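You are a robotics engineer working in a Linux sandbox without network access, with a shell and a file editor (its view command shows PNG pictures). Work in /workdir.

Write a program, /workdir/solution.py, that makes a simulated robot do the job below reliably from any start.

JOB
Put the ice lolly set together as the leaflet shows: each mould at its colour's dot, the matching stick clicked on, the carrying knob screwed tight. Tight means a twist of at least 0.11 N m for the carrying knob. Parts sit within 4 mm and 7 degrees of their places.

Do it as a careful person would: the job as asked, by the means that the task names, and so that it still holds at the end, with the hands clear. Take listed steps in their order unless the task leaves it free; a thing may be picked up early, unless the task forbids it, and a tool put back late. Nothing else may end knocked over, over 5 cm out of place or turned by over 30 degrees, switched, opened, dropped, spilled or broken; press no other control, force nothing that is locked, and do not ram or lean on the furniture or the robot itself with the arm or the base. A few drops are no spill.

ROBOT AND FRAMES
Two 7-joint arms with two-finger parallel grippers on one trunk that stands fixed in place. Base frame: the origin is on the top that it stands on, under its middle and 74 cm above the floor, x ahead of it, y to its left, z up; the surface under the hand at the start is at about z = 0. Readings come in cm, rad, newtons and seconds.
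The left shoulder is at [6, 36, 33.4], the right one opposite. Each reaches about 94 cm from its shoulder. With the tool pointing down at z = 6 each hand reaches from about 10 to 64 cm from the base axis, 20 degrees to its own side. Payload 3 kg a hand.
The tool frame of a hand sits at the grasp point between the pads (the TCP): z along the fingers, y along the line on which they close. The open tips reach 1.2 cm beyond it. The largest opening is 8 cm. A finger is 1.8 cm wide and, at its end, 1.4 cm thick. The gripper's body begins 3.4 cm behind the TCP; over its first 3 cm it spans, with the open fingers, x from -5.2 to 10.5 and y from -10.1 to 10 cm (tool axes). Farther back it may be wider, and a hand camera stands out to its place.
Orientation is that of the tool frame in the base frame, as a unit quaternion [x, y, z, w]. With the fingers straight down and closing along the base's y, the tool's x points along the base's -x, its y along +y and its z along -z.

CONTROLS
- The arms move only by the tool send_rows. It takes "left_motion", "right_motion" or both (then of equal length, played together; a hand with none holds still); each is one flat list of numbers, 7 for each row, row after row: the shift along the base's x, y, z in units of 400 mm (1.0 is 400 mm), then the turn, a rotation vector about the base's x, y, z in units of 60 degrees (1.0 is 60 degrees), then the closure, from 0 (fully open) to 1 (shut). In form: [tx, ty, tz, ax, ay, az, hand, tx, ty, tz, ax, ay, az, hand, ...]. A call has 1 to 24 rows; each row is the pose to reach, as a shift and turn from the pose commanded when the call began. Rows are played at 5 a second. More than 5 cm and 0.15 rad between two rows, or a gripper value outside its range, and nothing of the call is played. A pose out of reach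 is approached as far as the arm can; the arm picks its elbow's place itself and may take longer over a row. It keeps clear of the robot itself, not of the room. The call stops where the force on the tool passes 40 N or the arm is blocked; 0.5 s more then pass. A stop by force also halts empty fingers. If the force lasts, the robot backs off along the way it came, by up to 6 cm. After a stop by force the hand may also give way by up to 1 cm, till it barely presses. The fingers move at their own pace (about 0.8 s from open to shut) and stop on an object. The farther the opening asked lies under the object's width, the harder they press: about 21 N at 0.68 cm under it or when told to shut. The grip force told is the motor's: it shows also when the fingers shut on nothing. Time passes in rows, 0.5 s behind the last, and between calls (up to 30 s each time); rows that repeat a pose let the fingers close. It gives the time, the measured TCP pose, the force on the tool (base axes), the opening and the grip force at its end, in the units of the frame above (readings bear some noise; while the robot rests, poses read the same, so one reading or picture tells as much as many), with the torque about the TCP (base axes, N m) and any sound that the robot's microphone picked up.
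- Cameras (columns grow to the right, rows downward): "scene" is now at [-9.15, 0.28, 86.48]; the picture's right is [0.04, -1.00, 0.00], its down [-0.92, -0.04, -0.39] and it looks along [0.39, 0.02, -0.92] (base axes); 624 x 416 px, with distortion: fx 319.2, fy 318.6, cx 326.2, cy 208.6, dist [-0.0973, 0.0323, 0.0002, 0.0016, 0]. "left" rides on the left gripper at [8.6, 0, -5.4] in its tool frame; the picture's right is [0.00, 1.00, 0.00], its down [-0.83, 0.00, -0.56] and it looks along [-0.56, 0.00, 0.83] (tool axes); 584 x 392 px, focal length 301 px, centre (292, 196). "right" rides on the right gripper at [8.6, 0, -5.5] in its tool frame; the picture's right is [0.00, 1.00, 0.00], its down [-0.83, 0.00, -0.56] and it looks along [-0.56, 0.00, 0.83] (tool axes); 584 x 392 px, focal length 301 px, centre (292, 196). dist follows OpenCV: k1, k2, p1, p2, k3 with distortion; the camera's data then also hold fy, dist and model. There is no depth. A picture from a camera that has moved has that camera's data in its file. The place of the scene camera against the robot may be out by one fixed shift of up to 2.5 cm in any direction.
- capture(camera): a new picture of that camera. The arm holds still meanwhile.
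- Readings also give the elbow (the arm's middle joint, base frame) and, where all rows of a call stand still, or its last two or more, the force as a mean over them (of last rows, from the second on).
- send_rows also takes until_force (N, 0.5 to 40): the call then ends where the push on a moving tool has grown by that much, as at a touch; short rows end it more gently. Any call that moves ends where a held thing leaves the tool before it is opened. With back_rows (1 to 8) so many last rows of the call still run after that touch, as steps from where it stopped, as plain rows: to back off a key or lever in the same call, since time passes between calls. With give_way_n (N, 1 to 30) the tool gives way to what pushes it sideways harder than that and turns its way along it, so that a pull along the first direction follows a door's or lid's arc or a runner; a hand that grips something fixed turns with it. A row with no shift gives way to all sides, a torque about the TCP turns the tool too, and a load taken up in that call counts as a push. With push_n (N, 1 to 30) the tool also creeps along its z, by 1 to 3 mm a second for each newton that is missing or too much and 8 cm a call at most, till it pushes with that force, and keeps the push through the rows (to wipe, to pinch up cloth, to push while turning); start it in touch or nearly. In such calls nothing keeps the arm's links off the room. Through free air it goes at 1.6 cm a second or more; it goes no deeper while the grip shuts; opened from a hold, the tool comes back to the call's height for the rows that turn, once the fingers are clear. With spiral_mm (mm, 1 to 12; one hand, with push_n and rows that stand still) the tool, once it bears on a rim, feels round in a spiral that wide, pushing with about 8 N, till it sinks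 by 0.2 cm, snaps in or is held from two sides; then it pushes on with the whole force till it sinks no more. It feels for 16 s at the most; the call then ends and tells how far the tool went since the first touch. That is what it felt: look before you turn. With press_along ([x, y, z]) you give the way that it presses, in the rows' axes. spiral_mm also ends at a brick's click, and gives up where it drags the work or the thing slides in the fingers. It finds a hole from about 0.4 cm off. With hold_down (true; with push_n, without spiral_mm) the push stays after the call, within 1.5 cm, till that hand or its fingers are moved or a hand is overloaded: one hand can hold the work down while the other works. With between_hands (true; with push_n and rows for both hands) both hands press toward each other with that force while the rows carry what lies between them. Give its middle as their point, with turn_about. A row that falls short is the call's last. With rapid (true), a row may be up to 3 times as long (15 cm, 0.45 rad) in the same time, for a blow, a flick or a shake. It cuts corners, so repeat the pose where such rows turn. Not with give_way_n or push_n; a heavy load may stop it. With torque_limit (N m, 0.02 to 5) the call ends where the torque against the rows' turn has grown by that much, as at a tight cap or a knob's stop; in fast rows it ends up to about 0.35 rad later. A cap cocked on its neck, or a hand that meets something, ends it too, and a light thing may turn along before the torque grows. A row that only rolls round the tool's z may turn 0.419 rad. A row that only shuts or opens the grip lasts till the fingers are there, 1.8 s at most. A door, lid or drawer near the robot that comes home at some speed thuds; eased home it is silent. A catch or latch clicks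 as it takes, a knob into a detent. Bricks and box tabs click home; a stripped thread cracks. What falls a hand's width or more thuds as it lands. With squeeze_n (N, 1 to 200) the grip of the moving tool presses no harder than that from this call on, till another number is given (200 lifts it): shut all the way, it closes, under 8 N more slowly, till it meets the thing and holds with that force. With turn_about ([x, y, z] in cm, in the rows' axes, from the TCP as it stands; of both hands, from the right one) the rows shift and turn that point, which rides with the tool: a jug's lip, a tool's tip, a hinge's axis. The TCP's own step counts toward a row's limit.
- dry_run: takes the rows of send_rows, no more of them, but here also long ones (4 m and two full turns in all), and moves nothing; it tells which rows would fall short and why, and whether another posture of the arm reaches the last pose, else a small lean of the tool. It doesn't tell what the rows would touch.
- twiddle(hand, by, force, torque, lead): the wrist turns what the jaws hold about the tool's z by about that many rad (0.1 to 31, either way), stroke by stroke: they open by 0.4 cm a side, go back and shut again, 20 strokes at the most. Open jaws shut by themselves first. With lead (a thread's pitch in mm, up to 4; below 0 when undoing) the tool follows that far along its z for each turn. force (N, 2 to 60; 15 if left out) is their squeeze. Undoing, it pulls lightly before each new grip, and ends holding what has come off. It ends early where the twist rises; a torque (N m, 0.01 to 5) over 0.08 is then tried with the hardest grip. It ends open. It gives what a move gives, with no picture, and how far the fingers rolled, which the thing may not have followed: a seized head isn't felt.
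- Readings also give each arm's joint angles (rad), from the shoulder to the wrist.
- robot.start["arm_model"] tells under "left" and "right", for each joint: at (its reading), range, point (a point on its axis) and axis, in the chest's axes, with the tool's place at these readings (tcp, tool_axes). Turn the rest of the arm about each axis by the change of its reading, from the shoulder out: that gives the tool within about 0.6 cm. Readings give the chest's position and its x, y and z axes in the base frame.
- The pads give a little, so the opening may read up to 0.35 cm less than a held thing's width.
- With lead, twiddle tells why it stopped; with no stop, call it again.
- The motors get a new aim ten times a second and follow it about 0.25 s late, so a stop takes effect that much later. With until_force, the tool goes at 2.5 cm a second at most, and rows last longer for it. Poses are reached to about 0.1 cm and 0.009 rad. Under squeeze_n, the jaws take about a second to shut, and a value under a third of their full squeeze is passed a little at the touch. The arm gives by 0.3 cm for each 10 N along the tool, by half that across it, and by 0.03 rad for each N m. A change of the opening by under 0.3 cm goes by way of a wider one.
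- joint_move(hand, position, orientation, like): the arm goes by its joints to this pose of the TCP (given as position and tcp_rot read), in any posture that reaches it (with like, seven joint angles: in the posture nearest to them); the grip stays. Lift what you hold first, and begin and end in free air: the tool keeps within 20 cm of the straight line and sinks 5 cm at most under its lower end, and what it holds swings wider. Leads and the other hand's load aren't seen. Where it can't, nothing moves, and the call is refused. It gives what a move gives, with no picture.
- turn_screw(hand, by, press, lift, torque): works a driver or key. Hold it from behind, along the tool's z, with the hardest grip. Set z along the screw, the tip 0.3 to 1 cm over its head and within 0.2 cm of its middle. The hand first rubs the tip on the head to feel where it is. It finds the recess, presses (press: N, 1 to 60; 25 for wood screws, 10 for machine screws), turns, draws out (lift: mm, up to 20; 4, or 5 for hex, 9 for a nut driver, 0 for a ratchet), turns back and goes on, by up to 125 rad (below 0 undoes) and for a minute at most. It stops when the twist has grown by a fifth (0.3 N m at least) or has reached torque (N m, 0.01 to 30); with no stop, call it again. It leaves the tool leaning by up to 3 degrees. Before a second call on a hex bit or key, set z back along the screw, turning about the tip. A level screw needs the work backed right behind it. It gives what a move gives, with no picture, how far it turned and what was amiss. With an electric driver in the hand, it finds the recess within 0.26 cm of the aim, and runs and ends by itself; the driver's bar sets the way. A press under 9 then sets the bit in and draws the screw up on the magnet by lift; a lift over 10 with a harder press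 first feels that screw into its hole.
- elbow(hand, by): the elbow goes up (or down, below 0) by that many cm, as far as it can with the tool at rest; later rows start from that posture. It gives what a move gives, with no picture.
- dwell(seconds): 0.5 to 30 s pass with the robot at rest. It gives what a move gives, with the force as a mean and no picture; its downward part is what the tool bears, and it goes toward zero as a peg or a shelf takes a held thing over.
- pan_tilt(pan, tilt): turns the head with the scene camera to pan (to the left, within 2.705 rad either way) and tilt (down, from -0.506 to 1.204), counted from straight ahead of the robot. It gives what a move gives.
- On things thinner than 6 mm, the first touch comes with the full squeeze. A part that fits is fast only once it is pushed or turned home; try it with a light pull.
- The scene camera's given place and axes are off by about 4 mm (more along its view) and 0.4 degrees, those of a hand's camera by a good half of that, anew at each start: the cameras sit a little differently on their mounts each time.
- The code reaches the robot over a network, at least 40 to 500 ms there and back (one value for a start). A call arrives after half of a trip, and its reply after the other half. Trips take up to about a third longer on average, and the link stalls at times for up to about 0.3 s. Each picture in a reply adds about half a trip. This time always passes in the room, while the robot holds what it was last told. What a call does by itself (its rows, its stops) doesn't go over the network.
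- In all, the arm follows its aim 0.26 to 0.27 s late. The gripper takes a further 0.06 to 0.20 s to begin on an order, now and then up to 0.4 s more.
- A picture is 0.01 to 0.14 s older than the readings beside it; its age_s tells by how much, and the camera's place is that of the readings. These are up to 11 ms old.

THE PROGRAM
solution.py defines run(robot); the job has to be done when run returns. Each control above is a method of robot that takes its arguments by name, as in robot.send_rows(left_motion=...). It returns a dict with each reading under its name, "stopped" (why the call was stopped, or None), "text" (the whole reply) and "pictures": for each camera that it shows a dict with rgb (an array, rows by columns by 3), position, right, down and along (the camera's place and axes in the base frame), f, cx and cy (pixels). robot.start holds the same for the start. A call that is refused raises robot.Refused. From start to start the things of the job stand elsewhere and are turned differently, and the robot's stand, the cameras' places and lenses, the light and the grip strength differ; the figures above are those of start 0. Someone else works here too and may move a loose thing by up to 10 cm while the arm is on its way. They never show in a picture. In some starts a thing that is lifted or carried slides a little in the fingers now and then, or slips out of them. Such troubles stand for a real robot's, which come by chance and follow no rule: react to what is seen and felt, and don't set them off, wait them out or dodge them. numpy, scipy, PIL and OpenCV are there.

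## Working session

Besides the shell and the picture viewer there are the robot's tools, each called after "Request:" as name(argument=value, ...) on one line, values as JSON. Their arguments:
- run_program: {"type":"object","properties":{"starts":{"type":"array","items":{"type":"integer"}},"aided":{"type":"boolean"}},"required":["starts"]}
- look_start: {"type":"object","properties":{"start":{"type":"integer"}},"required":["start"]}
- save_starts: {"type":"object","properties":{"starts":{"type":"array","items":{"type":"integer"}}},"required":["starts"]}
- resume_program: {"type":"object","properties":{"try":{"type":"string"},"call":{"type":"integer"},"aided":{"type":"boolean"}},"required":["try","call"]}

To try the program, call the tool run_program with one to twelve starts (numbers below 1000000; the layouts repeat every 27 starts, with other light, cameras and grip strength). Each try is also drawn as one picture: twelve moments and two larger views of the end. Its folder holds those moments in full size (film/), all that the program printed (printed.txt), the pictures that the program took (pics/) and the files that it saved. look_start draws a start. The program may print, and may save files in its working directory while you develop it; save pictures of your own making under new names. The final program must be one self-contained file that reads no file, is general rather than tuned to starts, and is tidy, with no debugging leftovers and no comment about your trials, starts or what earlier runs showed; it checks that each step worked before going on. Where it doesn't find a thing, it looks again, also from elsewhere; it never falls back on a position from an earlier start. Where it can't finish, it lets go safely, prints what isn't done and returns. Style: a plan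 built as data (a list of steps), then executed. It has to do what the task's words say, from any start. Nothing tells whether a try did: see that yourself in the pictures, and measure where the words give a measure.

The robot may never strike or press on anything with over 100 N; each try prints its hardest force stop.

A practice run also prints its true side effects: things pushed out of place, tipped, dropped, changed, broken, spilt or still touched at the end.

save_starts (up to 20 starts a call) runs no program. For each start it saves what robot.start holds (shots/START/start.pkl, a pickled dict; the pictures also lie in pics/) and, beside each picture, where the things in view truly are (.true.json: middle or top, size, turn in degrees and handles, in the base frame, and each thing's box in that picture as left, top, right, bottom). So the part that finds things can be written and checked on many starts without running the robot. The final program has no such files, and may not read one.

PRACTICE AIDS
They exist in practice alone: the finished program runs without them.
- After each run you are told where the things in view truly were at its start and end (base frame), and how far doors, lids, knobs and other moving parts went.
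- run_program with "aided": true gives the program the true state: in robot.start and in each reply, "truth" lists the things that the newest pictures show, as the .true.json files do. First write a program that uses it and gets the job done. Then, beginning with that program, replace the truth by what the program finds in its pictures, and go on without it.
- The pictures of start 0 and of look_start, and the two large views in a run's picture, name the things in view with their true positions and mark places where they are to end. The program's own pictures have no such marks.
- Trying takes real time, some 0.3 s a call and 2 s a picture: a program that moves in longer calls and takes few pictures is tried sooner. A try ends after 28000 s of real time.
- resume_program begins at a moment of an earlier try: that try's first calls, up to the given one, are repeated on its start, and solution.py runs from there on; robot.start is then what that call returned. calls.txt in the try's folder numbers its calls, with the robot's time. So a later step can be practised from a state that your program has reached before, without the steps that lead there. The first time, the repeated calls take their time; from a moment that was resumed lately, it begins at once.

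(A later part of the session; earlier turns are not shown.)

View /workdir/view/a.png

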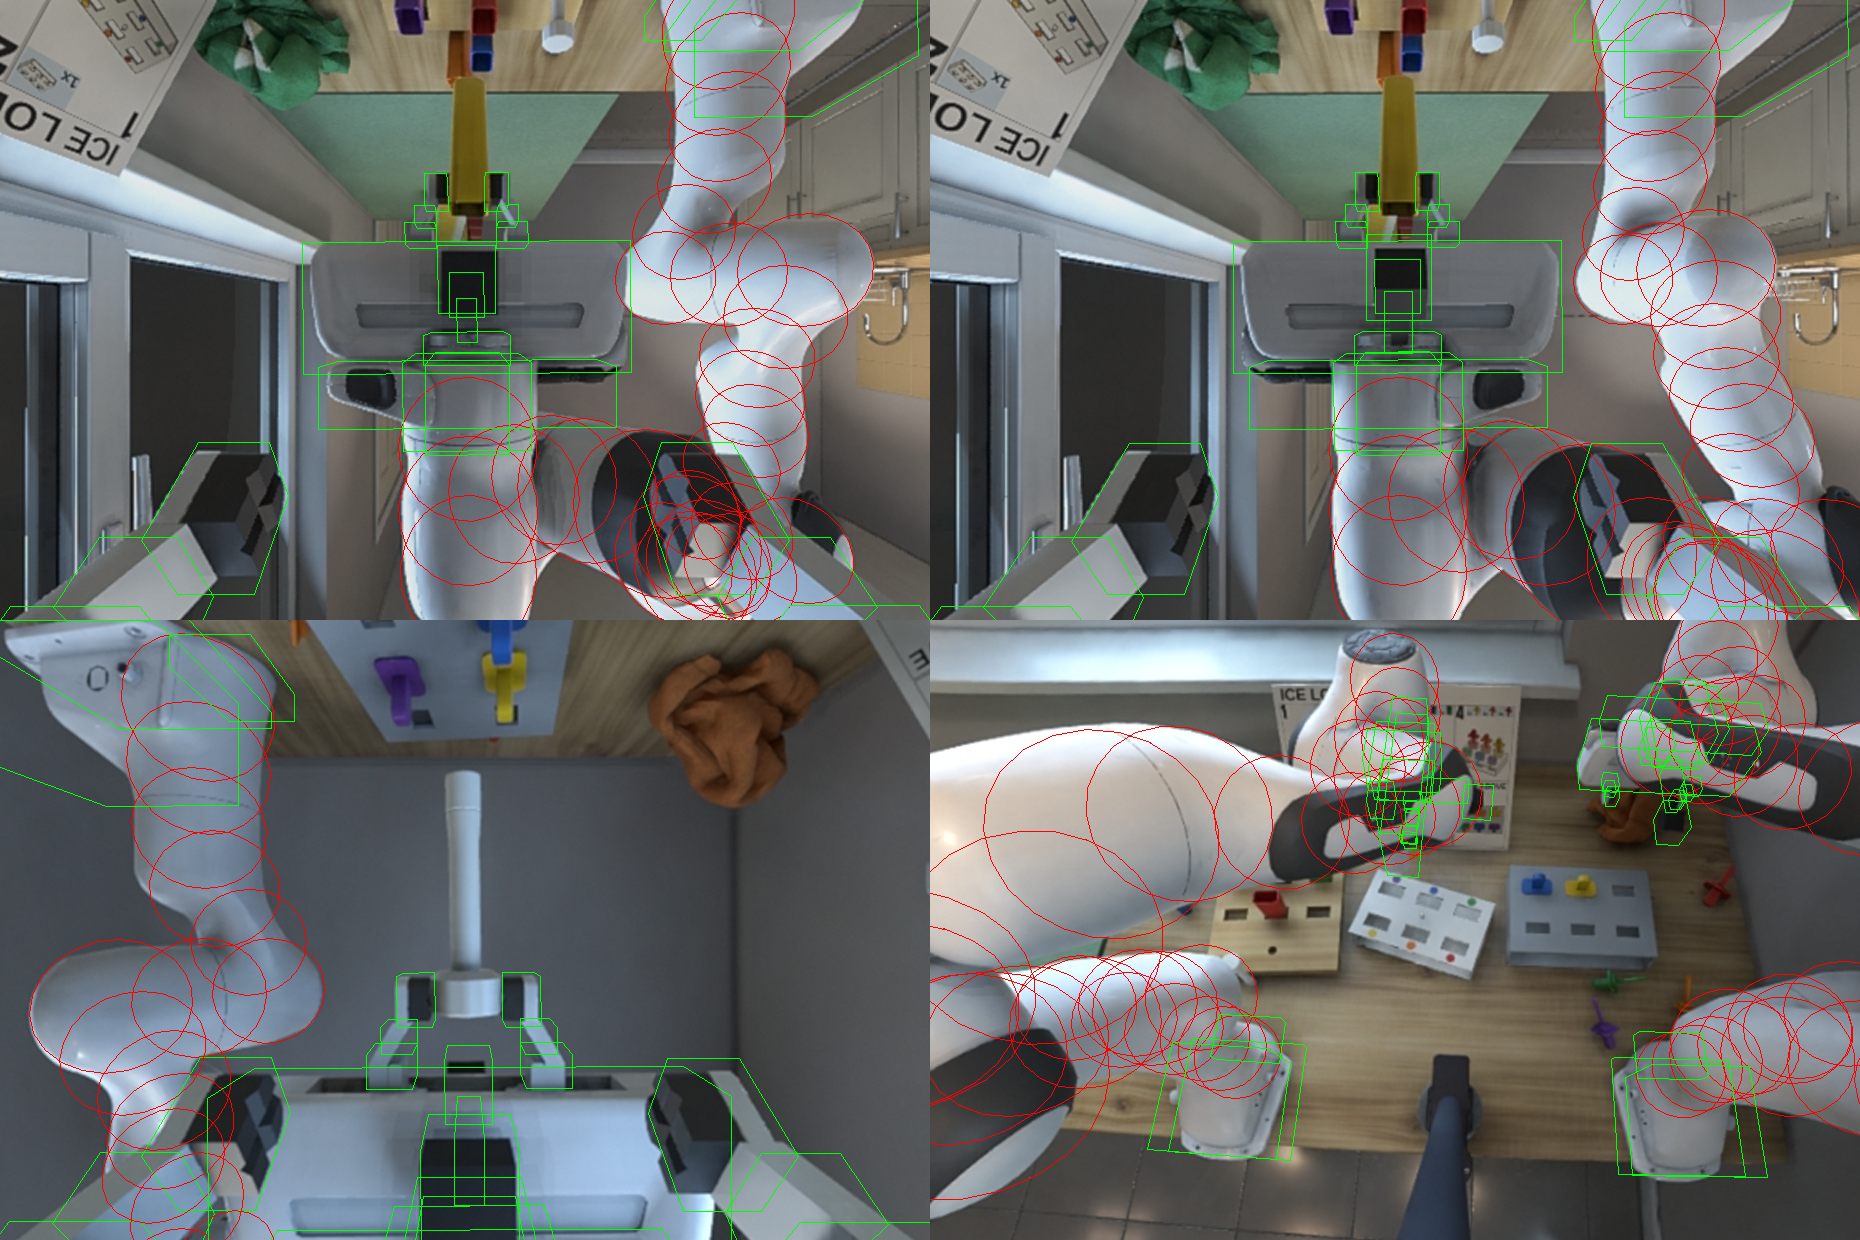

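```bash
cd /workdir && ls -la . src tools runs && cat build.py
```

```text
.:
total 76
drwxr-xr-x  9 agent agent  4096 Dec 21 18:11 .
drwxr-xr-x 22 root  root   4096 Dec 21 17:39 ..
-rw-r--r--  1 agent agent   370 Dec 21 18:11 build.py
-rw-r--r--  1 agent agent 13522 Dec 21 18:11 core.py
drwxr-xr-x  2 agent agent  4096 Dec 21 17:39 pics
drwxr-xr-x  8 agent agent  4096 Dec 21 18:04 runs
drwxr-xr-x 29 agent agent  4096 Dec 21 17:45 shots
-rw-r--r--  1 agent agent 13522 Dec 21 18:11 solution.py
drwxr-xr-x  2 agent agent  4096 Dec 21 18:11 src
drwxr-xr-x  3 agent agent  4096 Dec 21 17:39 start0
drwxr-xr-x  2 agent agent  4096 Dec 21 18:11 tools
drwxr-xr-x  2 agent agent  4096 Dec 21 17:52 view

runs:
total 32
drwxr-xr-x 8 agent agent 4096 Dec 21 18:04 .
drwxr-xr-x 9 agent agent 4096 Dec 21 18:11 ..
drwxr-xr-x 4 agent agent 4096 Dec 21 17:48 003_start0
drwxr-xr-x 4 agent agent 4096 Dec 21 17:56 004_start0
drwxr-xr-x 4 agent agent 4096 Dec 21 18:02 005_start13
drwxr-xr-x 4 agent agent 4096 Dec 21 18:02 005_start15
drwxr-xr-x 4 agent agent 4096 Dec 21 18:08 006_start3
drwxr-xr-x 4 agent agent 4096 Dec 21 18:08 006_start4

src:
total 28
drwxr-xr-x 2 agent agent 4096 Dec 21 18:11 .
drwxr-xr-x 9 agent agent 4096 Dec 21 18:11 ..
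-rw-r--r-- 1 agent agent  246 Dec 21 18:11 00_head.py
-rw-r--r-- 1 agent agent 6296 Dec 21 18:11 10_geometry.py
-rw-r--r-- 1 agent agent 6976 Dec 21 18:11 20_arm.py

tools:
total 36
drwxr-xr-x 2 agent agent 4096 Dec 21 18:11 .
drwxr-xr-x 9 agent agent 4096 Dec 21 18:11 ..
-rw-r--r-- 1 agent agent 7198 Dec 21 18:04 exlib.py
-rw-r--r-- 1 agent agent  853 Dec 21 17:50 kin0.py
-rw-r--r-- 1 agent agent  726 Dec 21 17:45 montage.py
-rw-r--r-- 1 agent agent 1480 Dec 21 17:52 ortho.py
-rw-r--r-- 1 agent agent 1697 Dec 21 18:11 overlay_arm.py
-rw-r--r-- 1 agent agent  533 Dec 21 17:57 showlog.py
import glob,sys
def build(out='solution.py',extra=(),upto='99'):
    parts=[open(f).read().strip('\n') for f in sorted(glob.glob('/workdir/src/*.py')) if f.split('/')[-1][:2]<=upto]+[open(f).read().strip('\n') for f in extra]
    open('/workdir/'+out,'w').write('\n\n\n'.join(parts)+'\n')
if __name__=='__main__':
    build('core.py'); build('solution.py',sys.argv[1:])
```

```bash
cd /workdir && cat src/*.py
```

```text
"""Puts the ice lolly set together: six moulds, six sticks and the carrying knob."""

import itertools

import cv2
import numpy as np
from scipy import ndimage
from scipy.optimize import least_squares
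from scipy.spatial.transform import Rotation
# ----------------------------------------------------------------------------
# Poses and solids.  Lengths are in cm; a pose is a 4 x 4 matrix, and most
# functions take whole stacks of them.
# ----------------------------------------------------------------------------

EX, EY, EZ = np.eye(3)


def unit(v):
    v = np.asarray(v, float)
    return v / np.maximum(np.linalg.norm(v, axis=-1, keepdims=True), 1e-9)


def length(v):
    return np.linalg.norm(v, axis=-1)


def pose(rotation=np.eye(3), position=(0, 0, 0)):
    shape = np.broadcast_shapes(np.shape(rotation)[:-2], np.shape(position)[:-1])
    T = np.zeros(shape + (4, 4))
    T[..., :3, :3], T[..., :3, 3], T[..., 3, 3] = rotation, position, 1
    return T


def shift(*position):
    return pose(position=position if len(position) == 3 else position[0])


def turn(axis, angle):
    """The turn about coordinate axis 0, 1 or 2."""
    i, j = (axis + 1) % 3, (axis + 2) % 3
    T = np.zeros(np.shape(angle) + (4, 4))
    T[..., axis, axis] = T[..., 3, 3] = 1
    T[..., i, i] = T[..., j, j] = np.cos(angle)
    T[..., j, i] = np.sin(angle)
    T[..., i, j] = -T[..., j, i]
    return T


def flat_pose(x, y, yaw, z=0.0):
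    return shift(np.stack(np.broadcast_arrays(x, y, z), -1)) @ turn(2, yaw)


def inverse(T):
    back = np.swapaxes(T[..., :3, :3], -1, -2)
    return pose(back, -(back @ T[..., :3, 3:])[..., 0])


def apply(T, points):
    """Points (n, 3) moved by poses (..., 4, 4) give (..., n, 3)."""
    return np.asarray(points, float) @ np.swapaxes(T[..., :3, :3], -1, -2) + T[..., None, :3, 3]


def rotation_of(vector):
    vector = np.asarray(vector, float)
    return Rotation.from_rotvec(vector.reshape(-1, 3)).as_matrix().reshape(vector.shape + (3,))


def difference(A, B):
    """Shift and rotation vector, in the outer frame, that lead from A to B."""
    R = B[..., :3, :3] @ np.swapaxes(A[..., :3, :3], -1, -2)
    spin = Rotation.from_matrix(R.reshape(-1, 3, 3)).as_rotvec().reshape(R.shape[:-1])
    return np.concatenate([B[..., :3, 3] - A[..., :3, 3], spin], -1)


def nudged(T, step):
    """The opposite of difference: T shifted and turned about its own origin."""
    step = np.asarray(step, float)
    return pose(rotation_of(step[..., 3:]) @ T[..., :3, :3], T[..., :3, 3] + step[..., :3])


def apart(A, B):
    """Distance and angle between two poses."""
    step = difference(A, B)
    return length(step[..., :3]), length(step[..., 3:])


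def frame_along(z, x_hint):
    z = unit(z)
    y = unit(np.cross(z, np.asarray(x_hint) + [1e-4, 2e-4, 3e-4]))
    return pose(np.stack([np.cross(y, z), y, z], -1))


def sphere_points(count):
    k = np.arange(count) + 0.5
    z, angle = 1 - 2 * k / count, k * np.pi * (3 - 5 ** 0.5)
    return np.stack([np.sqrt(1 - z * z) * np.cos(angle), np.sqrt(1 - z * z) * np.sin(angle), z], -1)


CORNERS = np.array(list(itertools.product((-1, 1), repeat=3)), float)


class Boxes:
    """A set of boxes: poses (..., n, 4, 4) and half sizes (n, 3)."""

    def __init__(self, T=np.zeros((0, 4, 4)), half=np.zeros((0, 3))):
        self.T, self.half = T, half

    @staticmethod
    def spanning(*spans):
        """From (x0, x1, y0, y1, z0, z1) for each box."""
        spans = np.array(spans, float).reshape(-1, 3, 2)
        return Boxes(shift(spans.mean(-1)), np.abs(spans[..., 1] - spans[..., 0]) / 2)

    def __len__(self):
        return len(self.half)

    def __add__(self, other):
        return Boxes(np.concatenate([self.T, other.T]), np.concatenate([self.half, other.half]))

    def __getitem__(self, which):
        return Boxes(self.T[which], self.half[which])

    def at(self, T):
        return Boxes(T[..., None, :, :] @ self.T, self.half)

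    def grown(self, by):
        return Boxes(self.T, self.half + by)

    def corners(self):
        return apply(self.T, CORNERS * self.half[:, None])

    def local(self, points):
        """Points (..., 3) in the frame of every box: (..., n, 3)."""
        back = inverse(self.T)
        flat = points.reshape(-1, 3) @ back[:, :3, :3].reshape(-1, 3).T + back[:, :3, 3].ravel()
        return flat.reshape(points.shape[:-1] + (len(self), 3))

    def distances(self, points):
        """Signed distance of points (..., 3) to every box: (..., n)."""
        d = np.abs(self.local(points)) - self.half
        deepest = np.maximum(np.maximum(d[..., 0], d[..., 1]), d[..., 2])
        np.maximum(d, 0, out=d)
        return np.sqrt(np.einsum("...i,...i", d, d)) + np.minimum(deepest, 0)

    def near(self, point, reach):
        return self[self.distances(np.asarray(point, float)) < reach]

    def hides(self, eye, points):
        """Whether a box lies on the line of sight to each point."""
        start = self.local(eye)
        ray = self.local(points) - start + 1e-9
        a, b = (-self.half - start) / ray, (self.half - start) / ray
        enter, leave = np.minimum(a, b).max(-1), np.maximum(a, b).min(-1)
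        return ((enter < leave) & (enter < 1) & (leave > 0)).any(-1)

    def gap(self, moving, enough=3.0):
        """Lower bound of the distance to each of a stack of box sets; below 0 they overlap."""
        if not len(self) or not len(moving):
            return np.full(moving.T.shape[:-3], 99.0)
        gaps = self.distances(moving.T[..., :3, 3]) - length(moving.half)[:, None]
        close = np.nonzero(gaps < enough)
        M = inverse(self.T)[close[-1]] @ moving.T[close[:-1]]
        a, b = self.half[close[-1]], moving.half[close[-2]]
        R, t = M[:, :3, :3], M[:, :3, 3]
        size = np.abs(R)
        best = np.maximum(np.abs(t) - a - np.einsum("nij,nj->ni", size, b),
                          np.abs(np.einsum("nij,ni->nj", R, t)) - b - np.einsum("nij,ni->nj", size, a))
        one, two = [1, 2, 0], [2, 0, 1]
        across = (np.abs(t[:, two, None] * R[:, one] - t[:, one, None] * R[:, two])
                  - a[:, one, None] * size[:, two] - a[:, two, None] * size[:, one]
                  - b[:, None, one] * size[:, :, two] - b[:, None, two] * size[:, :, one])
        sine = np.sqrt(np.maximum(1 - R * R, 1e-9))
        across = np.where(sine > 0.05, across / sine, -99)
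        gaps[close] = np.maximum(np.maximum(best.max(-1), across.max((-1, -2))), gaps[close])
        return gaps.min((-1, -2))


def joined(sets):
    return sum(sets, Boxes())
# ----------------------------------------------------------------------------
# The arms: kinematics and shape.
# ----------------------------------------------------------------------------

HANDS = ("left", "right")
OTHER = {"left": "right", "right": "left"}
WIDEST = 8.0
FINGER_TIP = 1.2

# From each joint to the next, with the arm stretched upward; the last ends at the TCP.
LINKS = np.array([[0, 0, 0], [0, 0, 0], [0, 0, 0], [8.25, 0, 31.6], [-8.25, 0, 38.4],
                  [0, 0, 0], [-8.8, 0, 20.7]])

# Balls that fill the right arm (link, x, y, z, radius); the left is its mirror image.
ARM_BALLS = np.array([
    [0, 0, 0, -29, 6.8], [0, 0, 0, -23, 6.4], [0, 0, 0, -17, 6.0], [0, 0, -1.5, -11, 6.0],
    [0, 0, -5, -5.5, 5.8], [0, 0, -7.3, 0, 5.9], [0, 0, 0, 0, 6.0], [0, 0, 7.3, 0, 5.9],
    [1, 0, 5, 5.5, 5.8], [1, 0, 1.5, 11, 6.0], [1, 0, 0, 17, 6.0],
    [2, 0, 0, 22, 5.9], [2, 3, -2.5, 26.5, 5.7],
    [3, 0, -5.8, 0, 5.6], [3, 0, 0, 0, 5.6], [3, 0, 5.8, 0, 5.6], [3, -5, 2.5, 5, 5.6],
    [3, -8.25, 0, 10, 5.8], [4, 0, 0, -23, 5.6],
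    [4, 0, 4.5, -18.5, 4.6], [4, 0, 7.5, -14, 3.8], [4, 0, 8.5, -10, 3.9], [4, 0, 8.8, -5.5, 4.2],
    [4, 0, 8.2, 0, 5.1], [4, 0, 3, 0, 5.0], [5, 0, 0, 0, 4.8], [5, -4.5, 0, 0, 4.7],
    [5, -8.8, 0, -4, 4.5], [5, -8.8, 0, 0, 4.6], [5, -8.8, 0, 4, 4.6]])
BALL_LINK = ARM_BALLS[:, 0].astype(int)
BALL_RADIUS = ARM_BALLS[:, 4]
ROOT_BALLS, MOVING_BALLS, FAR_BALLS = slice(0, 11), slice(4, None), slice(19, None)

GRIPPER_BODY = Boxes.spanning(
    (-2.05, 2.05, -10.2, 10.2, -11.6, -3.4), (-5.2, -2, -1.6, 1.6, -7.9, -4.1),
    (7.4, 11.2, -1.4, 1.4, -8.2, -4.5), (2, 8, -0.7, 0.7, -9.9, -6.8),
    (-3.2, 3.2, -2.6, 2.6, -11, -9.2), (-4.4, 4.4, -2.4, 2.4, -16, -10.8),
    (-3.5, 3.5, -3.8, 3.8, -16, -10.8), (-2.2, 2.2, -9.2, 9.2, -15, -11.2))


def fingers(opening):
    spans = []
    for side in (-1, 1):
        at = side * opening / 2
        spans += [(-0.9, 0.9, at, at + side * 1.45, -0.9, FINGER_TIP),
                  (-1.0, 1.0, at + side * 0.8, at + side * 2.1, -2.0, -0.9),
                  (-1.05, 1.05, at + side * 0.8, at + side * 2.7, -3.4, -2.0)]
    return Boxes.spanning(*spans)


def gripper(opening):
    return GRIPPER_BODY + fingers(opening)


class Arm:
    """Geometry of one arm.  Joint values are as the robot reads them."""

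    def __init__(self, model, chest):
        self.shoulder = np.array(model["point"][0]) + chest
        self.mirror = np.sign(model["axis"][0][2])
        self.signs = np.where(np.arange(7) % 2, 1, self.mirror)
        self.low, self.high = np.array(model["range"]).T
        self.ball_places = ARM_BALLS[:, 1:4] * [1, self.mirror, 1]
        self.foot = Boxes.spanning((-15.5, 3, -9.8, 9.8, 0, 2), (-15.5, 0, -7.5, 7.5, 0, 12),
                                   (0, 7.3, -5.5, 5.5, 0, 3)).at(shift(self.shoulder * [1, 1, 0]))

    def frames(self, q):
        angles = np.asarray(q) * self.signs
        T, frames = shift(self.shoulder), []
        for i in range(7):
            step = turn(1 if i % 2 else 2, angles[..., i])
            step[..., :3, 3] = LINKS[i]
            T = T @ step
            frames.append(T)
        return np.stack(frames, -3)

    def tool(self, q):
        return self.frames(q)[..., 6, :, :]

    def balls(self, frames):
        F = frames[..., BALL_LINK, :3, :]
        return np.einsum("...ij,...j->...i", F[..., :3], self.ball_places) + F[..., 3]

    def slack(self, q):
        """How far the joints are from their ends, and the elbow from folding or stretching."""
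        ends = np.minimum(q - self.low, self.high - q).min(-1)
        folded = self.high[3] - q[..., 3] - 0.1 * np.sin(q[..., 4]) ** 2
        return np.minimum(ends, np.minimum(folded, q[..., 3] - 0.62))

    def postures(self, tools, margin=0.1):
        """Joint values that reach each pose, one for every few degrees of the last joint.

        Returns the postures and the number of the pose that each belongs to.
        """
        rolls = np.arange(self.low[6] + margin, self.high[6] - margin, 0.11) * self.mirror
        index, q7 = (a.ravel() for a in np.meshgrid(np.arange(len(tools)), rolls, indexing="ij"))
        R6 = tools[index, :3, :3] @ turn(2, -q7)[:, :3, :3]
        wrist = tools[index, :3, 3] - R6 @ LINKS[6] - self.shoulder
        upper, fore = length(LINKS[3]), length(LINKS[4])
        cosine = (length(wrist) ** 2 - upper ** 2 - fore ** 2) / (2 * upper * fore)
        q4 = np.arccos(np.clip(cosine, -1, 1)) + np.arccos(LINKS[3] @ LINKS[4] / (upper * fore))
        in_forearm = turn(1, -q4)[:, :3, :3] @ LINKS[3] + LINKS[4]
        in_hand = np.einsum("nji,nj->ni", R6, wrist)
        ratio = in_forearm[:, 2] / np.hypot(in_hand[:, 0], in_hand[:, 2])
        keep = (cosine < 1) & (q4 < self.high[3]) & (np.abs(ratio) < 1)
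        index, q7, q4, R6, in_forearm, in_hand, ratio = (
            a[keep] for a in (index, q7, q4, R6, in_forearm, in_hand, ratio))
        found = []
        for bend in (1, -1):
            q6 = bend * np.arccos(ratio) - np.arctan2(in_hand[:, 0], in_hand[:, 2])
            ahead = np.cos(q6) * in_hand[:, 0] + np.sin(q6) * in_hand[:, 2]
            q5 = np.arctan2(0, in_forearm[:, 0]) - np.arctan2(in_hand[:, 1], ahead)
            R3 = R6 @ (turn(1, -q6) @ turn(2, -q5) @ turn(1, -q4))[:, :3, :3]
            for s in (1, -1):
                found.append(np.stack([np.arctan2(s * R3[:, 1, 2], s * R3[:, 0, 2]),
                                       s * np.arccos(np.clip(R3[:, 2, 2], -1, 1)),
                                       np.arctan2(s * R3[:, 2, 1], -s * R3[:, 2, 0]),
                                       q4, q5, q6, q7], -1))
        q = (np.concatenate(found) * self.signs - self.low) % (2 * np.pi) + self.low
        keep = (self.slack(q) > margin) & (np.abs(q[:, [0, 2]]).max(-1) < 2.2)
        return q[keep], np.tile(index, 4)[keep]

    def follow(self, q, goal, rounds=5):
        """The postures nearest to q that reach the goals, and whether they do."""
        q = np.array(q, float)
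        weight = np.array([1, 1, 1, 30, 30, 30.0])
        for _ in range(rounds):
            F = self.frames(q)
            axes = np.where((np.arange(7) % 2)[:, None], F[..., :3, 1], F[..., :3, 2]) * self.signs[:, None]
            J = np.concatenate([np.cross(axes, F[..., 6:, :3, 3] - F[..., :3, 3]), axes], -1) * weight
            error = difference(F[..., 6, :, :], goal) * weight
            step = (J @ np.linalg.solve(np.swapaxes(J, -1, -2) @ J + 0.5 * np.eye(6), error[..., None]))[..., 0]
            q += step * np.minimum(1, 0.5 / (np.abs(step).max(-1, keepdims=True) + 1e-9))
        distance, angle = apart(self.tool(q), goal)
        return q, (distance < 0.1) & (angle < 0.01)

    def awkwardness(self, q):
        """Low for an upright elbow, a plain wrist and joints far from their ends."""
        return (0.25 * q[..., 2] ** 2 + 0.06 * q[..., 4] ** 2
                + 6 * np.maximum(0.25 - self.slack(q), 0) + 0.5 * np.maximum(0.2 - np.abs(q[..., 5]), 0))
```

```bash
cd /workdir && cat tools/ortho.py tools/montage.py tools/showlog.py tools/exlib.py tools/overlay_arm.py
```

```text
import pickle, numpy as np, cv2, json
def cam(p):
    return np.array(p['position'],float), np.array([p['right'],p['down'],p['along']],float)
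def project(p,X):
    c,R=cam(p); Y=(np.asarray(X,float)-c)@R.T
    x=Y[...,0]/Y[...,2]; y=Y[...,1]/Y[...,2]
    if p.get('dist') is not None:
        k1,k2,p1,p2,k3=p['dist']; r=x*x+y*y; g=1+k1*r+k2*r*r+k3*r**3
        x,y=x*g+2*p1*x*y+p2*(r+2*x*x), y*g+p1*(r+2*y*y)+2*p2*x*y
    return np.stack([p['cx']+p['f']*x,p['cy']+p.get('fy',p['f'])*y],-1)
def ortho(p,o,u,v,w,h,ppc,grid=1,gain=1):
    a=(np.arange(int(w*ppc))+.5)/ppc-w/2; b=h/2-(np.arange(int(h*ppc))+.5)/ppc
    X=np.array(o)+a[None,:,None]*np.array(u)+b[:,None,None]*np.array(v)
    uv=project(p,X).astype(np.float32)
    im=cv2.remap(np.ascontiguousarray(p['rgb'][...,::-1]),uv[...,0],uv[...,1],cv2.INTER_CUBIC)
    im=np.clip(im*float(gain),0,255).astype(np.uint8)
    if grid:
        ov=im.copy()
        for x in np.arange(-int(w/2/grid),int(w/2/grid)+1)*grid:
            c=int(round((x+w/2)*ppc-.5)); cv2.line(ov,(c,0),(c,im.shape[0]),(0,255,255),1); cv2.putText(im,'%g'%x,(c+2,12),0,.4,(255,255,0))
        for y in np.arange(-int(h/2/grid),int(h/2/grid)+1)*grid:
            c=int(round((h/2-y)*ppc-.5)); cv2.line(ov,(0,c),(im.shape[1],c),(0,255,255),1); cv2.putText(im,'%g'%y,(2,c-2),0,.4,(255,255,0))
        im=cv2.addWeighted(im,.75,ov,.25,0)
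    return im
def loadpic(f):
    p=json.load(open(f[:-4]+'.json')); p['rgb']=cv2.imread(f)[...,::-1].copy(); return p
import sys, cv2, numpy as np
def montage(files, out, cols=3, scale=1.0, crop=None):
    ims=[]
    for f in files:
        im=cv2.imread(f)
        if crop: im=im[crop[1]:crop[3],crop[0]:crop[2]]
        im=cv2.resize(im,None,fx=scale,fy=scale,interpolation=cv2.INTER_CUBIC)
        cv2.putText(im,f[-32:],(3,12),0,0.4,(0,255,255),1)
        ims.append(im)
    h=max(i.shape[0] for i in ims); w=max(i.shape[1] for i in ims)
    rows=(len(ims)+cols-1)//cols
    M=np.zeros((rows*h,cols*w,3),np.uint8)
    for k,i in enumerate(ims):
        M[k//cols*h:k//cols*h+i.shape[0],k%cols*w:k%cols*w+i.shape[1]]=i
    cv2.imwrite(out,M)
if __name__=='__main__':
    montage(sys.argv[4:],sys.argv[1],int(sys.argv[2]),float(sys.argv[3]))
import sys,pickle,cv2,numpy as np
L=pickle.load(open(sys.argv[1]+'/log.pkl','rb')); cols=int(sys.argv[3]); sc=float(sys.argv[4])
idx=[int(a) for a in sys.argv[5:]] or range(len(L)); ims=[]
for i in idx:
    im=cv2.resize(L[i]['pic']['rgb'][:392,:584,::-1],None,fx=sc,fy=sc,interpolation=cv2.INTER_CUBIC); cv2.putText(im,f"{i} {L[i]['cam']} {L[i]['tag']}",(3,14),0,.5,(0,255,255)); ims.append(im)
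while len(ims)%cols: ims.append(ims[0]*0)
cv2.imwrite(sys.argv[2],np.vstack([np.hstack(ims[k:k+cols]) for k in range(0,len(ims),cols)]))
import numpy as np, pickle, time
from scipy.spatial.transform import Rotation as Rot
def unit(v):
    v=np.asarray(v,float); return v/np.linalg.norm(v)
def Rz(a): return Rot.from_euler('z',a,degrees=True).as_matrix()
DOWN=np.diag([-1.,1,-1])
CAM=np.array([8.6,0,-5.45]); ALONG=unit([-0.5631,0,0.8264])
class Ex:
    def __init__(s,robot):
        s.r=robot; s.last=robot.start; s.grip={'left':0.,'right':0.}; s.n=0; s.log=[]
    def pose(s,h):
        return np.array(s.last[h+'_position'],float),Rot.from_quat(s.last[h+'_tcp_rot']).as_matrix()
    def take(s,r):
        s.last=r; return r
    def move(s,h,p=None,R=None,g=None,step=4.5,rstep=0.14,hold=0,**kw):
        p0,R0=s.pose(h)
        p=p0 if p is None else np.array(p,float); R=R0 if R is None else R
        if g is not None: s.grip[h]=g
        while True:
            p0,R0=s.pose(h)
            d=p-p0; rv=Rot.from_matrix(R@R0.T).as_rotvec()
            n=max(1,int(np.ceil(max(np.linalg.norm(d)/step,np.linalg.norm(rv)/rstep))))
            m=min(n,24-hold)
            rows=[]
            for k in list(range(1,m+1))+[m]*hold:
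                rows+=list(d*k/n/40)+list(rv*k/n/np.radians(60))+[s.grip[h]]
            r=s.take(s.r.send_rows(**{h+'_motion':[float(x) for x in rows]},**kw))
            if m==n or r['stopped']: break
        p1,R1=s.pose(h)
        print(h,'move',np.round(p,2),'->',p1,'rerr %.3f'%np.linalg.norm(Rot.from_matrix(R@R1.T).as_rotvec()),'F',r[h+'_wrist_force'],'open',r[h+'_opening'],r['stopped'],list(r['pictures']),'t',r['time'])
        return r
    def cap(s,c,tag=''):
        r=s.r.capture(camera=c)
        pic=r['pictures'][c]
        d=dict(pic=pic,cam=c,tag=tag,truth=r.get('truth'))
        if c!='scene': d['pose']=s.pose(c); d['opening']=s.last[c+'_opening']
        s.log.append(d); print('cap',len(s.log)-1,c,tag)
        pickle.dump(s.log,open('log.pkl','wb'))
        return r
    def look(s,h,target,dist,yaw=0,pitch=0,tag=''):
        # pitch: lean of the tool about its y; 34.3 makes the camera look straight down
        R=Rz(yaw)@Rot.from_euler('y',pitch,degrees=True).as_matrix()@DOWN
        cam=np.array(target)-R@ALONG*dist
        s.move(h,cam-R@CAM,R,hold=1)
        return s.cap(h,tag)
SH={'left':np.array([6,36,33.4]),'right':np.array([6,-36,33.4])}
SG={'left':np.array([-1,1,-1,1,-1,1,-1.]),'right':np.ones(7)}
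LIM=np.array([[-2.86234, 2.86234], [-1.72788, 1.72788], [-2.86234, 2.86234], [0.10472, 3.03687], [-2.86234, 2.86234], [-0.57596, 3.12414], [-3.64774, 2.07694]])
def rz(a):
    c,s=np.cos(a),np.sin(a);R=np.zeros(np.shape(a)+(3,3));R[...,0,0]=R[...,1,1]=c;R[...,0,1]=-s;R[...,1,0]=s;R[...,2,2]=1;return R
def ry(a):
    c,s=np.cos(a),np.sin(a);R=np.zeros(np.shape(a)+(3,3));R[...,0,0]=R[...,2,2]=c;R[...,0,2]=s;R[...,2,0]=-s;R[...,1,1]=1;return R
OFF=np.array([[0,0,0],[0,0,0],[0,0,0],[8.25,0,31.6],[-8.25,0,38.4],[0,0,0],[-8.8,0,20.7]])
def fk(h,q):
    q=np.asarray(q)*SG[h];R=np.eye(3);p=SH[h];out=[]
    for i in range(7):
        p=p+R@OFF[i];R=R@(ry if i%2 else rz)(q[...,i]);out.append((p,R))
    return out
def ik(h,p,R):
    q7=np.arange(-3.62,2.06,0.04)*SG[h][6]
    R6=R@rz(-q7);d=p-R6@OFF[6]-SH[h]
    A,B=np.linalg.norm(OFF[3]),np.linalg.norm(OFF[4]);out=[]
    with np.errstate(invalid='ignore'):
        q4=0.46703+np.arccos(((d*d).sum(-1)-A*A-B*B)/(2*A*B))
        u=ry(-q4)@OFF[3]+OFF[4];d6=np.einsum('nji,nj->ni',R6,d)
        for s6 in (1,-1):
            q6=-np.arctan2(d6[:,0],d6[:,2])+s6*np.arccos(u[:,2]/np.hypot(d6[:,0],d6[:,2]))
            v=np.einsum('nij,nj->ni',ry(q6),d6)
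            q5=np.arctan2(u[:,1],u[:,0])-np.arctan2(v[:,1],v[:,0])
            R3=R6@ry(-q6)@rz(-q5)@ry(-q4)
            for s2 in (1,-1):
                q=np.stack([np.arctan2(s2*R3[:,1,2],s2*R3[:,0,2]),s2*np.arccos(np.clip(R3[:,2,2],-1,1)),np.arctan2(s2*R3[:,2,1],-s2*R3[:,2,0]),q4,q5,q6,q7],-1)*SG[h]
                q=(q-LIM[:,0])%(2*np.pi)+LIM[:,0]
                out.append(q[((q>LIM[:,0]+.08)&(q<LIM[:,1]-.08)).all(1)])
    return np.concatenate(out)
def best(s,h,poses):
    q0=np.array(s.last[h+'_joint angles']);b=None
    for p,R in poses:
        q=ik(h,np.array(p,float),R)
        if not len(q): continue
        el=fk(h,q)[3][0]
        c=((q-q0)**2).sum(1)*.3+q[:,2]**2+.1*q[:,4]**2+np.clip(abs(el[:,1])-40,0,99)*.5*(h=='right')+np.clip(22-abs(el[:,1]),0,99)*.5
        i=c.argmin()
        if b is None or c[i]<b[0]: b=(c[i],q[i],np.array(p,float),R)
    return b
def jm(s,h,p=None,R=None,poses=None):
    b=best(s,h,poses or [(p,R)])
    if b is None: print('NO IK'); return None
    _,q,p,R=b; t0=s.last['time']; q0=np.array(s.last[h+'_joint angles'])
    try: r=s.take(s.r.joint_move(hand=h,position=p.tolist(),orientation=Rot.from_matrix(R).as_quat().tolist(),like=q.tolist()))
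    except s.r.Refused as e: print('REFUSED',e); return None
    print(h,'jm',p.round(1),'err',(s.pose(h)[0]-p).round(2),'q',q.round(2),'dq',(np.array(r[h+'_joint angles'])-q).round(2),'maxmove %.2f dt %.1f'%(abs(q-q0).max(),r['time']-t0),r['stopped'])
    return r
CR=np.array([[0,1,0],[-0.8264,0,-0.5631],[-0.5631,0,0.8264]])
def camposes(target,dirn,dist,rolls):
    a=unit(dirn);out=[]
    r0=unit(np.cross([0,0,-1.],a)) if abs(a[2])<.99 else np.array([0,1.,0])
    for roll in rolls:
        r=Rot.from_rotvec(a*np.radians(roll)).apply(r0);C=np.array([r,np.cross(a,r),a])
        R=Rot.from_matrix(C.T@CR).as_matrix();out.append((np.array(target)-a*dist-R@CAM,R))
    return out
def cap2(s,c,tag=''):
    r=s.cap(c,tag); s.log[-1]['state']={k:v for k,v in s.last.items() if k not in('pictures','text','truth')}; pickle.dump(s.log,open('log.pkl','wb')); return r
def say(r):
    print('   >>',r['stopped'],{k:v for k,v in r.items() if k not in('pictures','text','truth','stopped') and not k.startswith(('left_','right_','chest','head'))})
def tr(s,name):
    for t in s.r.capture(camera='scene')['truth']:
        if name in t['name']: print('TRUTH',t['name'],t['centre'],t.get('yaw'),t.get('tilt'))
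class Ex2(Ex):
    def __init__(s,robot):
        Ex.__init__(s,robot); s.cmd={h:s.pose(h) for h in SH}
    def jm(s,h,p=None,R=None,poses=None):
        r=jm(s,h,p,R,poses); s.cmd[h]=s.pose(h); return r
    def mv(s,h,p=None,R=None,g=None,step=3,hold=0,**kw):
        p0,R0=s.cmd[h]; p=p0 if p is None else np.array(p,float); R=R0 if R is None else R
        if g is not None: s.grip[h]=g
        d=p-p0; rv=Rot.from_matrix(R@R0.T).as_rotvec()
        n=max(1,int(np.ceil(max(np.linalg.norm(d)/step,np.linalg.norm(rv)/.14)))); rows=[]
        for k in list(range(1,n+1))+[n]*hold: rows+=list(d*k/n/40)+list(rv*k/n/np.radians(60))+[s.grip[h]]
        r=s.take(s.r.send_rows(**{h+'_motion':[float(x) for x in rows]},**kw))
        s.cmd[h]=s.pose(h) if r['stopped'] or 'push_n' in kw else (p,R)
        print(h,'mv',p.round(2),'err',(s.pose(h)[0]-p).round(2),'F',r[h+'_wrist_force'],'T',r[h+'_wrist_torque'],'open',r[h+'_opening'],'t',r['time'],extra(r))
        return r
    def gr(s,h,p,yaw):
        s.jm(h,poses=[(p,Rz(yaw+k)@DOWN) for k in (0,180)]); return s.pose(h)[1]
def extra(r):
    return {k:v for k,v in r.items() if k not in('pictures','text','truth','time') and v is not None and not k.startswith(('left','right','chest','head','stopped in'))}
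import sys; sys.path[:0]=['/workdir','/workdir/tools']
from core import *
from ortho import project, cam
import pickle,time
d=pickle.load(open('shots/0/start.pkl','rb'))
arms={h:Arm(d['arm_model'][h],np.array(d['chest position'])) for h in HANDS}
def draw(p,st,sc=1.6,skip=None):
    im=cv2.resize(p['rgb'][...,::-1],None,fx=sc,fy=sc,interpolation=cv2.INTER_CUBIC)
    c,R=cam(p)
    for h in HANDS:
        F=arms[h].frames(st[h+'_joint angles']); B=arms[h].balls(F)
        for b,r in zip(B,BALL_RADIUS):
            if (b-c)@R[2]<12 or length((b-c)@R[:2].T)>1.2*((b-c)@R[2]): continue
            f=frame_along(b-c,EX); a=np.linspace(0,6.29,24); ring=b+r*(np.cos(a)[:,None]*f[:3,0]+np.sin(a)[:,None]*f[:3,1])
            cv2.polylines(im,[(project(p,ring)*sc).astype(np.int32)],1,(0,0,255),1)
        for box in (gripper(st[h+'_opening']).at(F[6])+arms[h].foot).corners():
            if ((box-c)@R[2]).min()<3: continue
            cv2.polylines(im,[cv2.convexHull((project(p,box)*sc).astype(np.int32))],1,(0,255,0),1)
    return im[:620,:930]
L=pickle.load(open('runs/005_start13/log.pkl','rb')); L2=pickle.load(open('runs/006_start3/log.pkl','rb'));L3=pickle.load(open('runs/004_start0/log.pkl','rb'))
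ims=[draw(L[3]['pic'],L[3]['state']),draw(L[5]['pic'],L[5]['state']),draw(L2[2]['pic'],L2[2]['state']),draw(L3[7]['pic'],L3[7]['state'])]
cv2.imwrite('view/a.png',np.vstack([np.hstack(ims[:2]),np.hstack(ims[2:])]))
A=arms['left']; q=np.array(d['left_joint angles']); T=A.tool(q); print(T.round(2))
t=time.time(); Q,i=A.postures(np.array([T]*100)); print(len(Q),time.time()-t,np.abs(A.tool(Q)-T).max())
t=time.time(); q2,ok=A.follow(Q[:200],shift(3,4,-8)@T); print(ok.mean(),time.time()-t)
```

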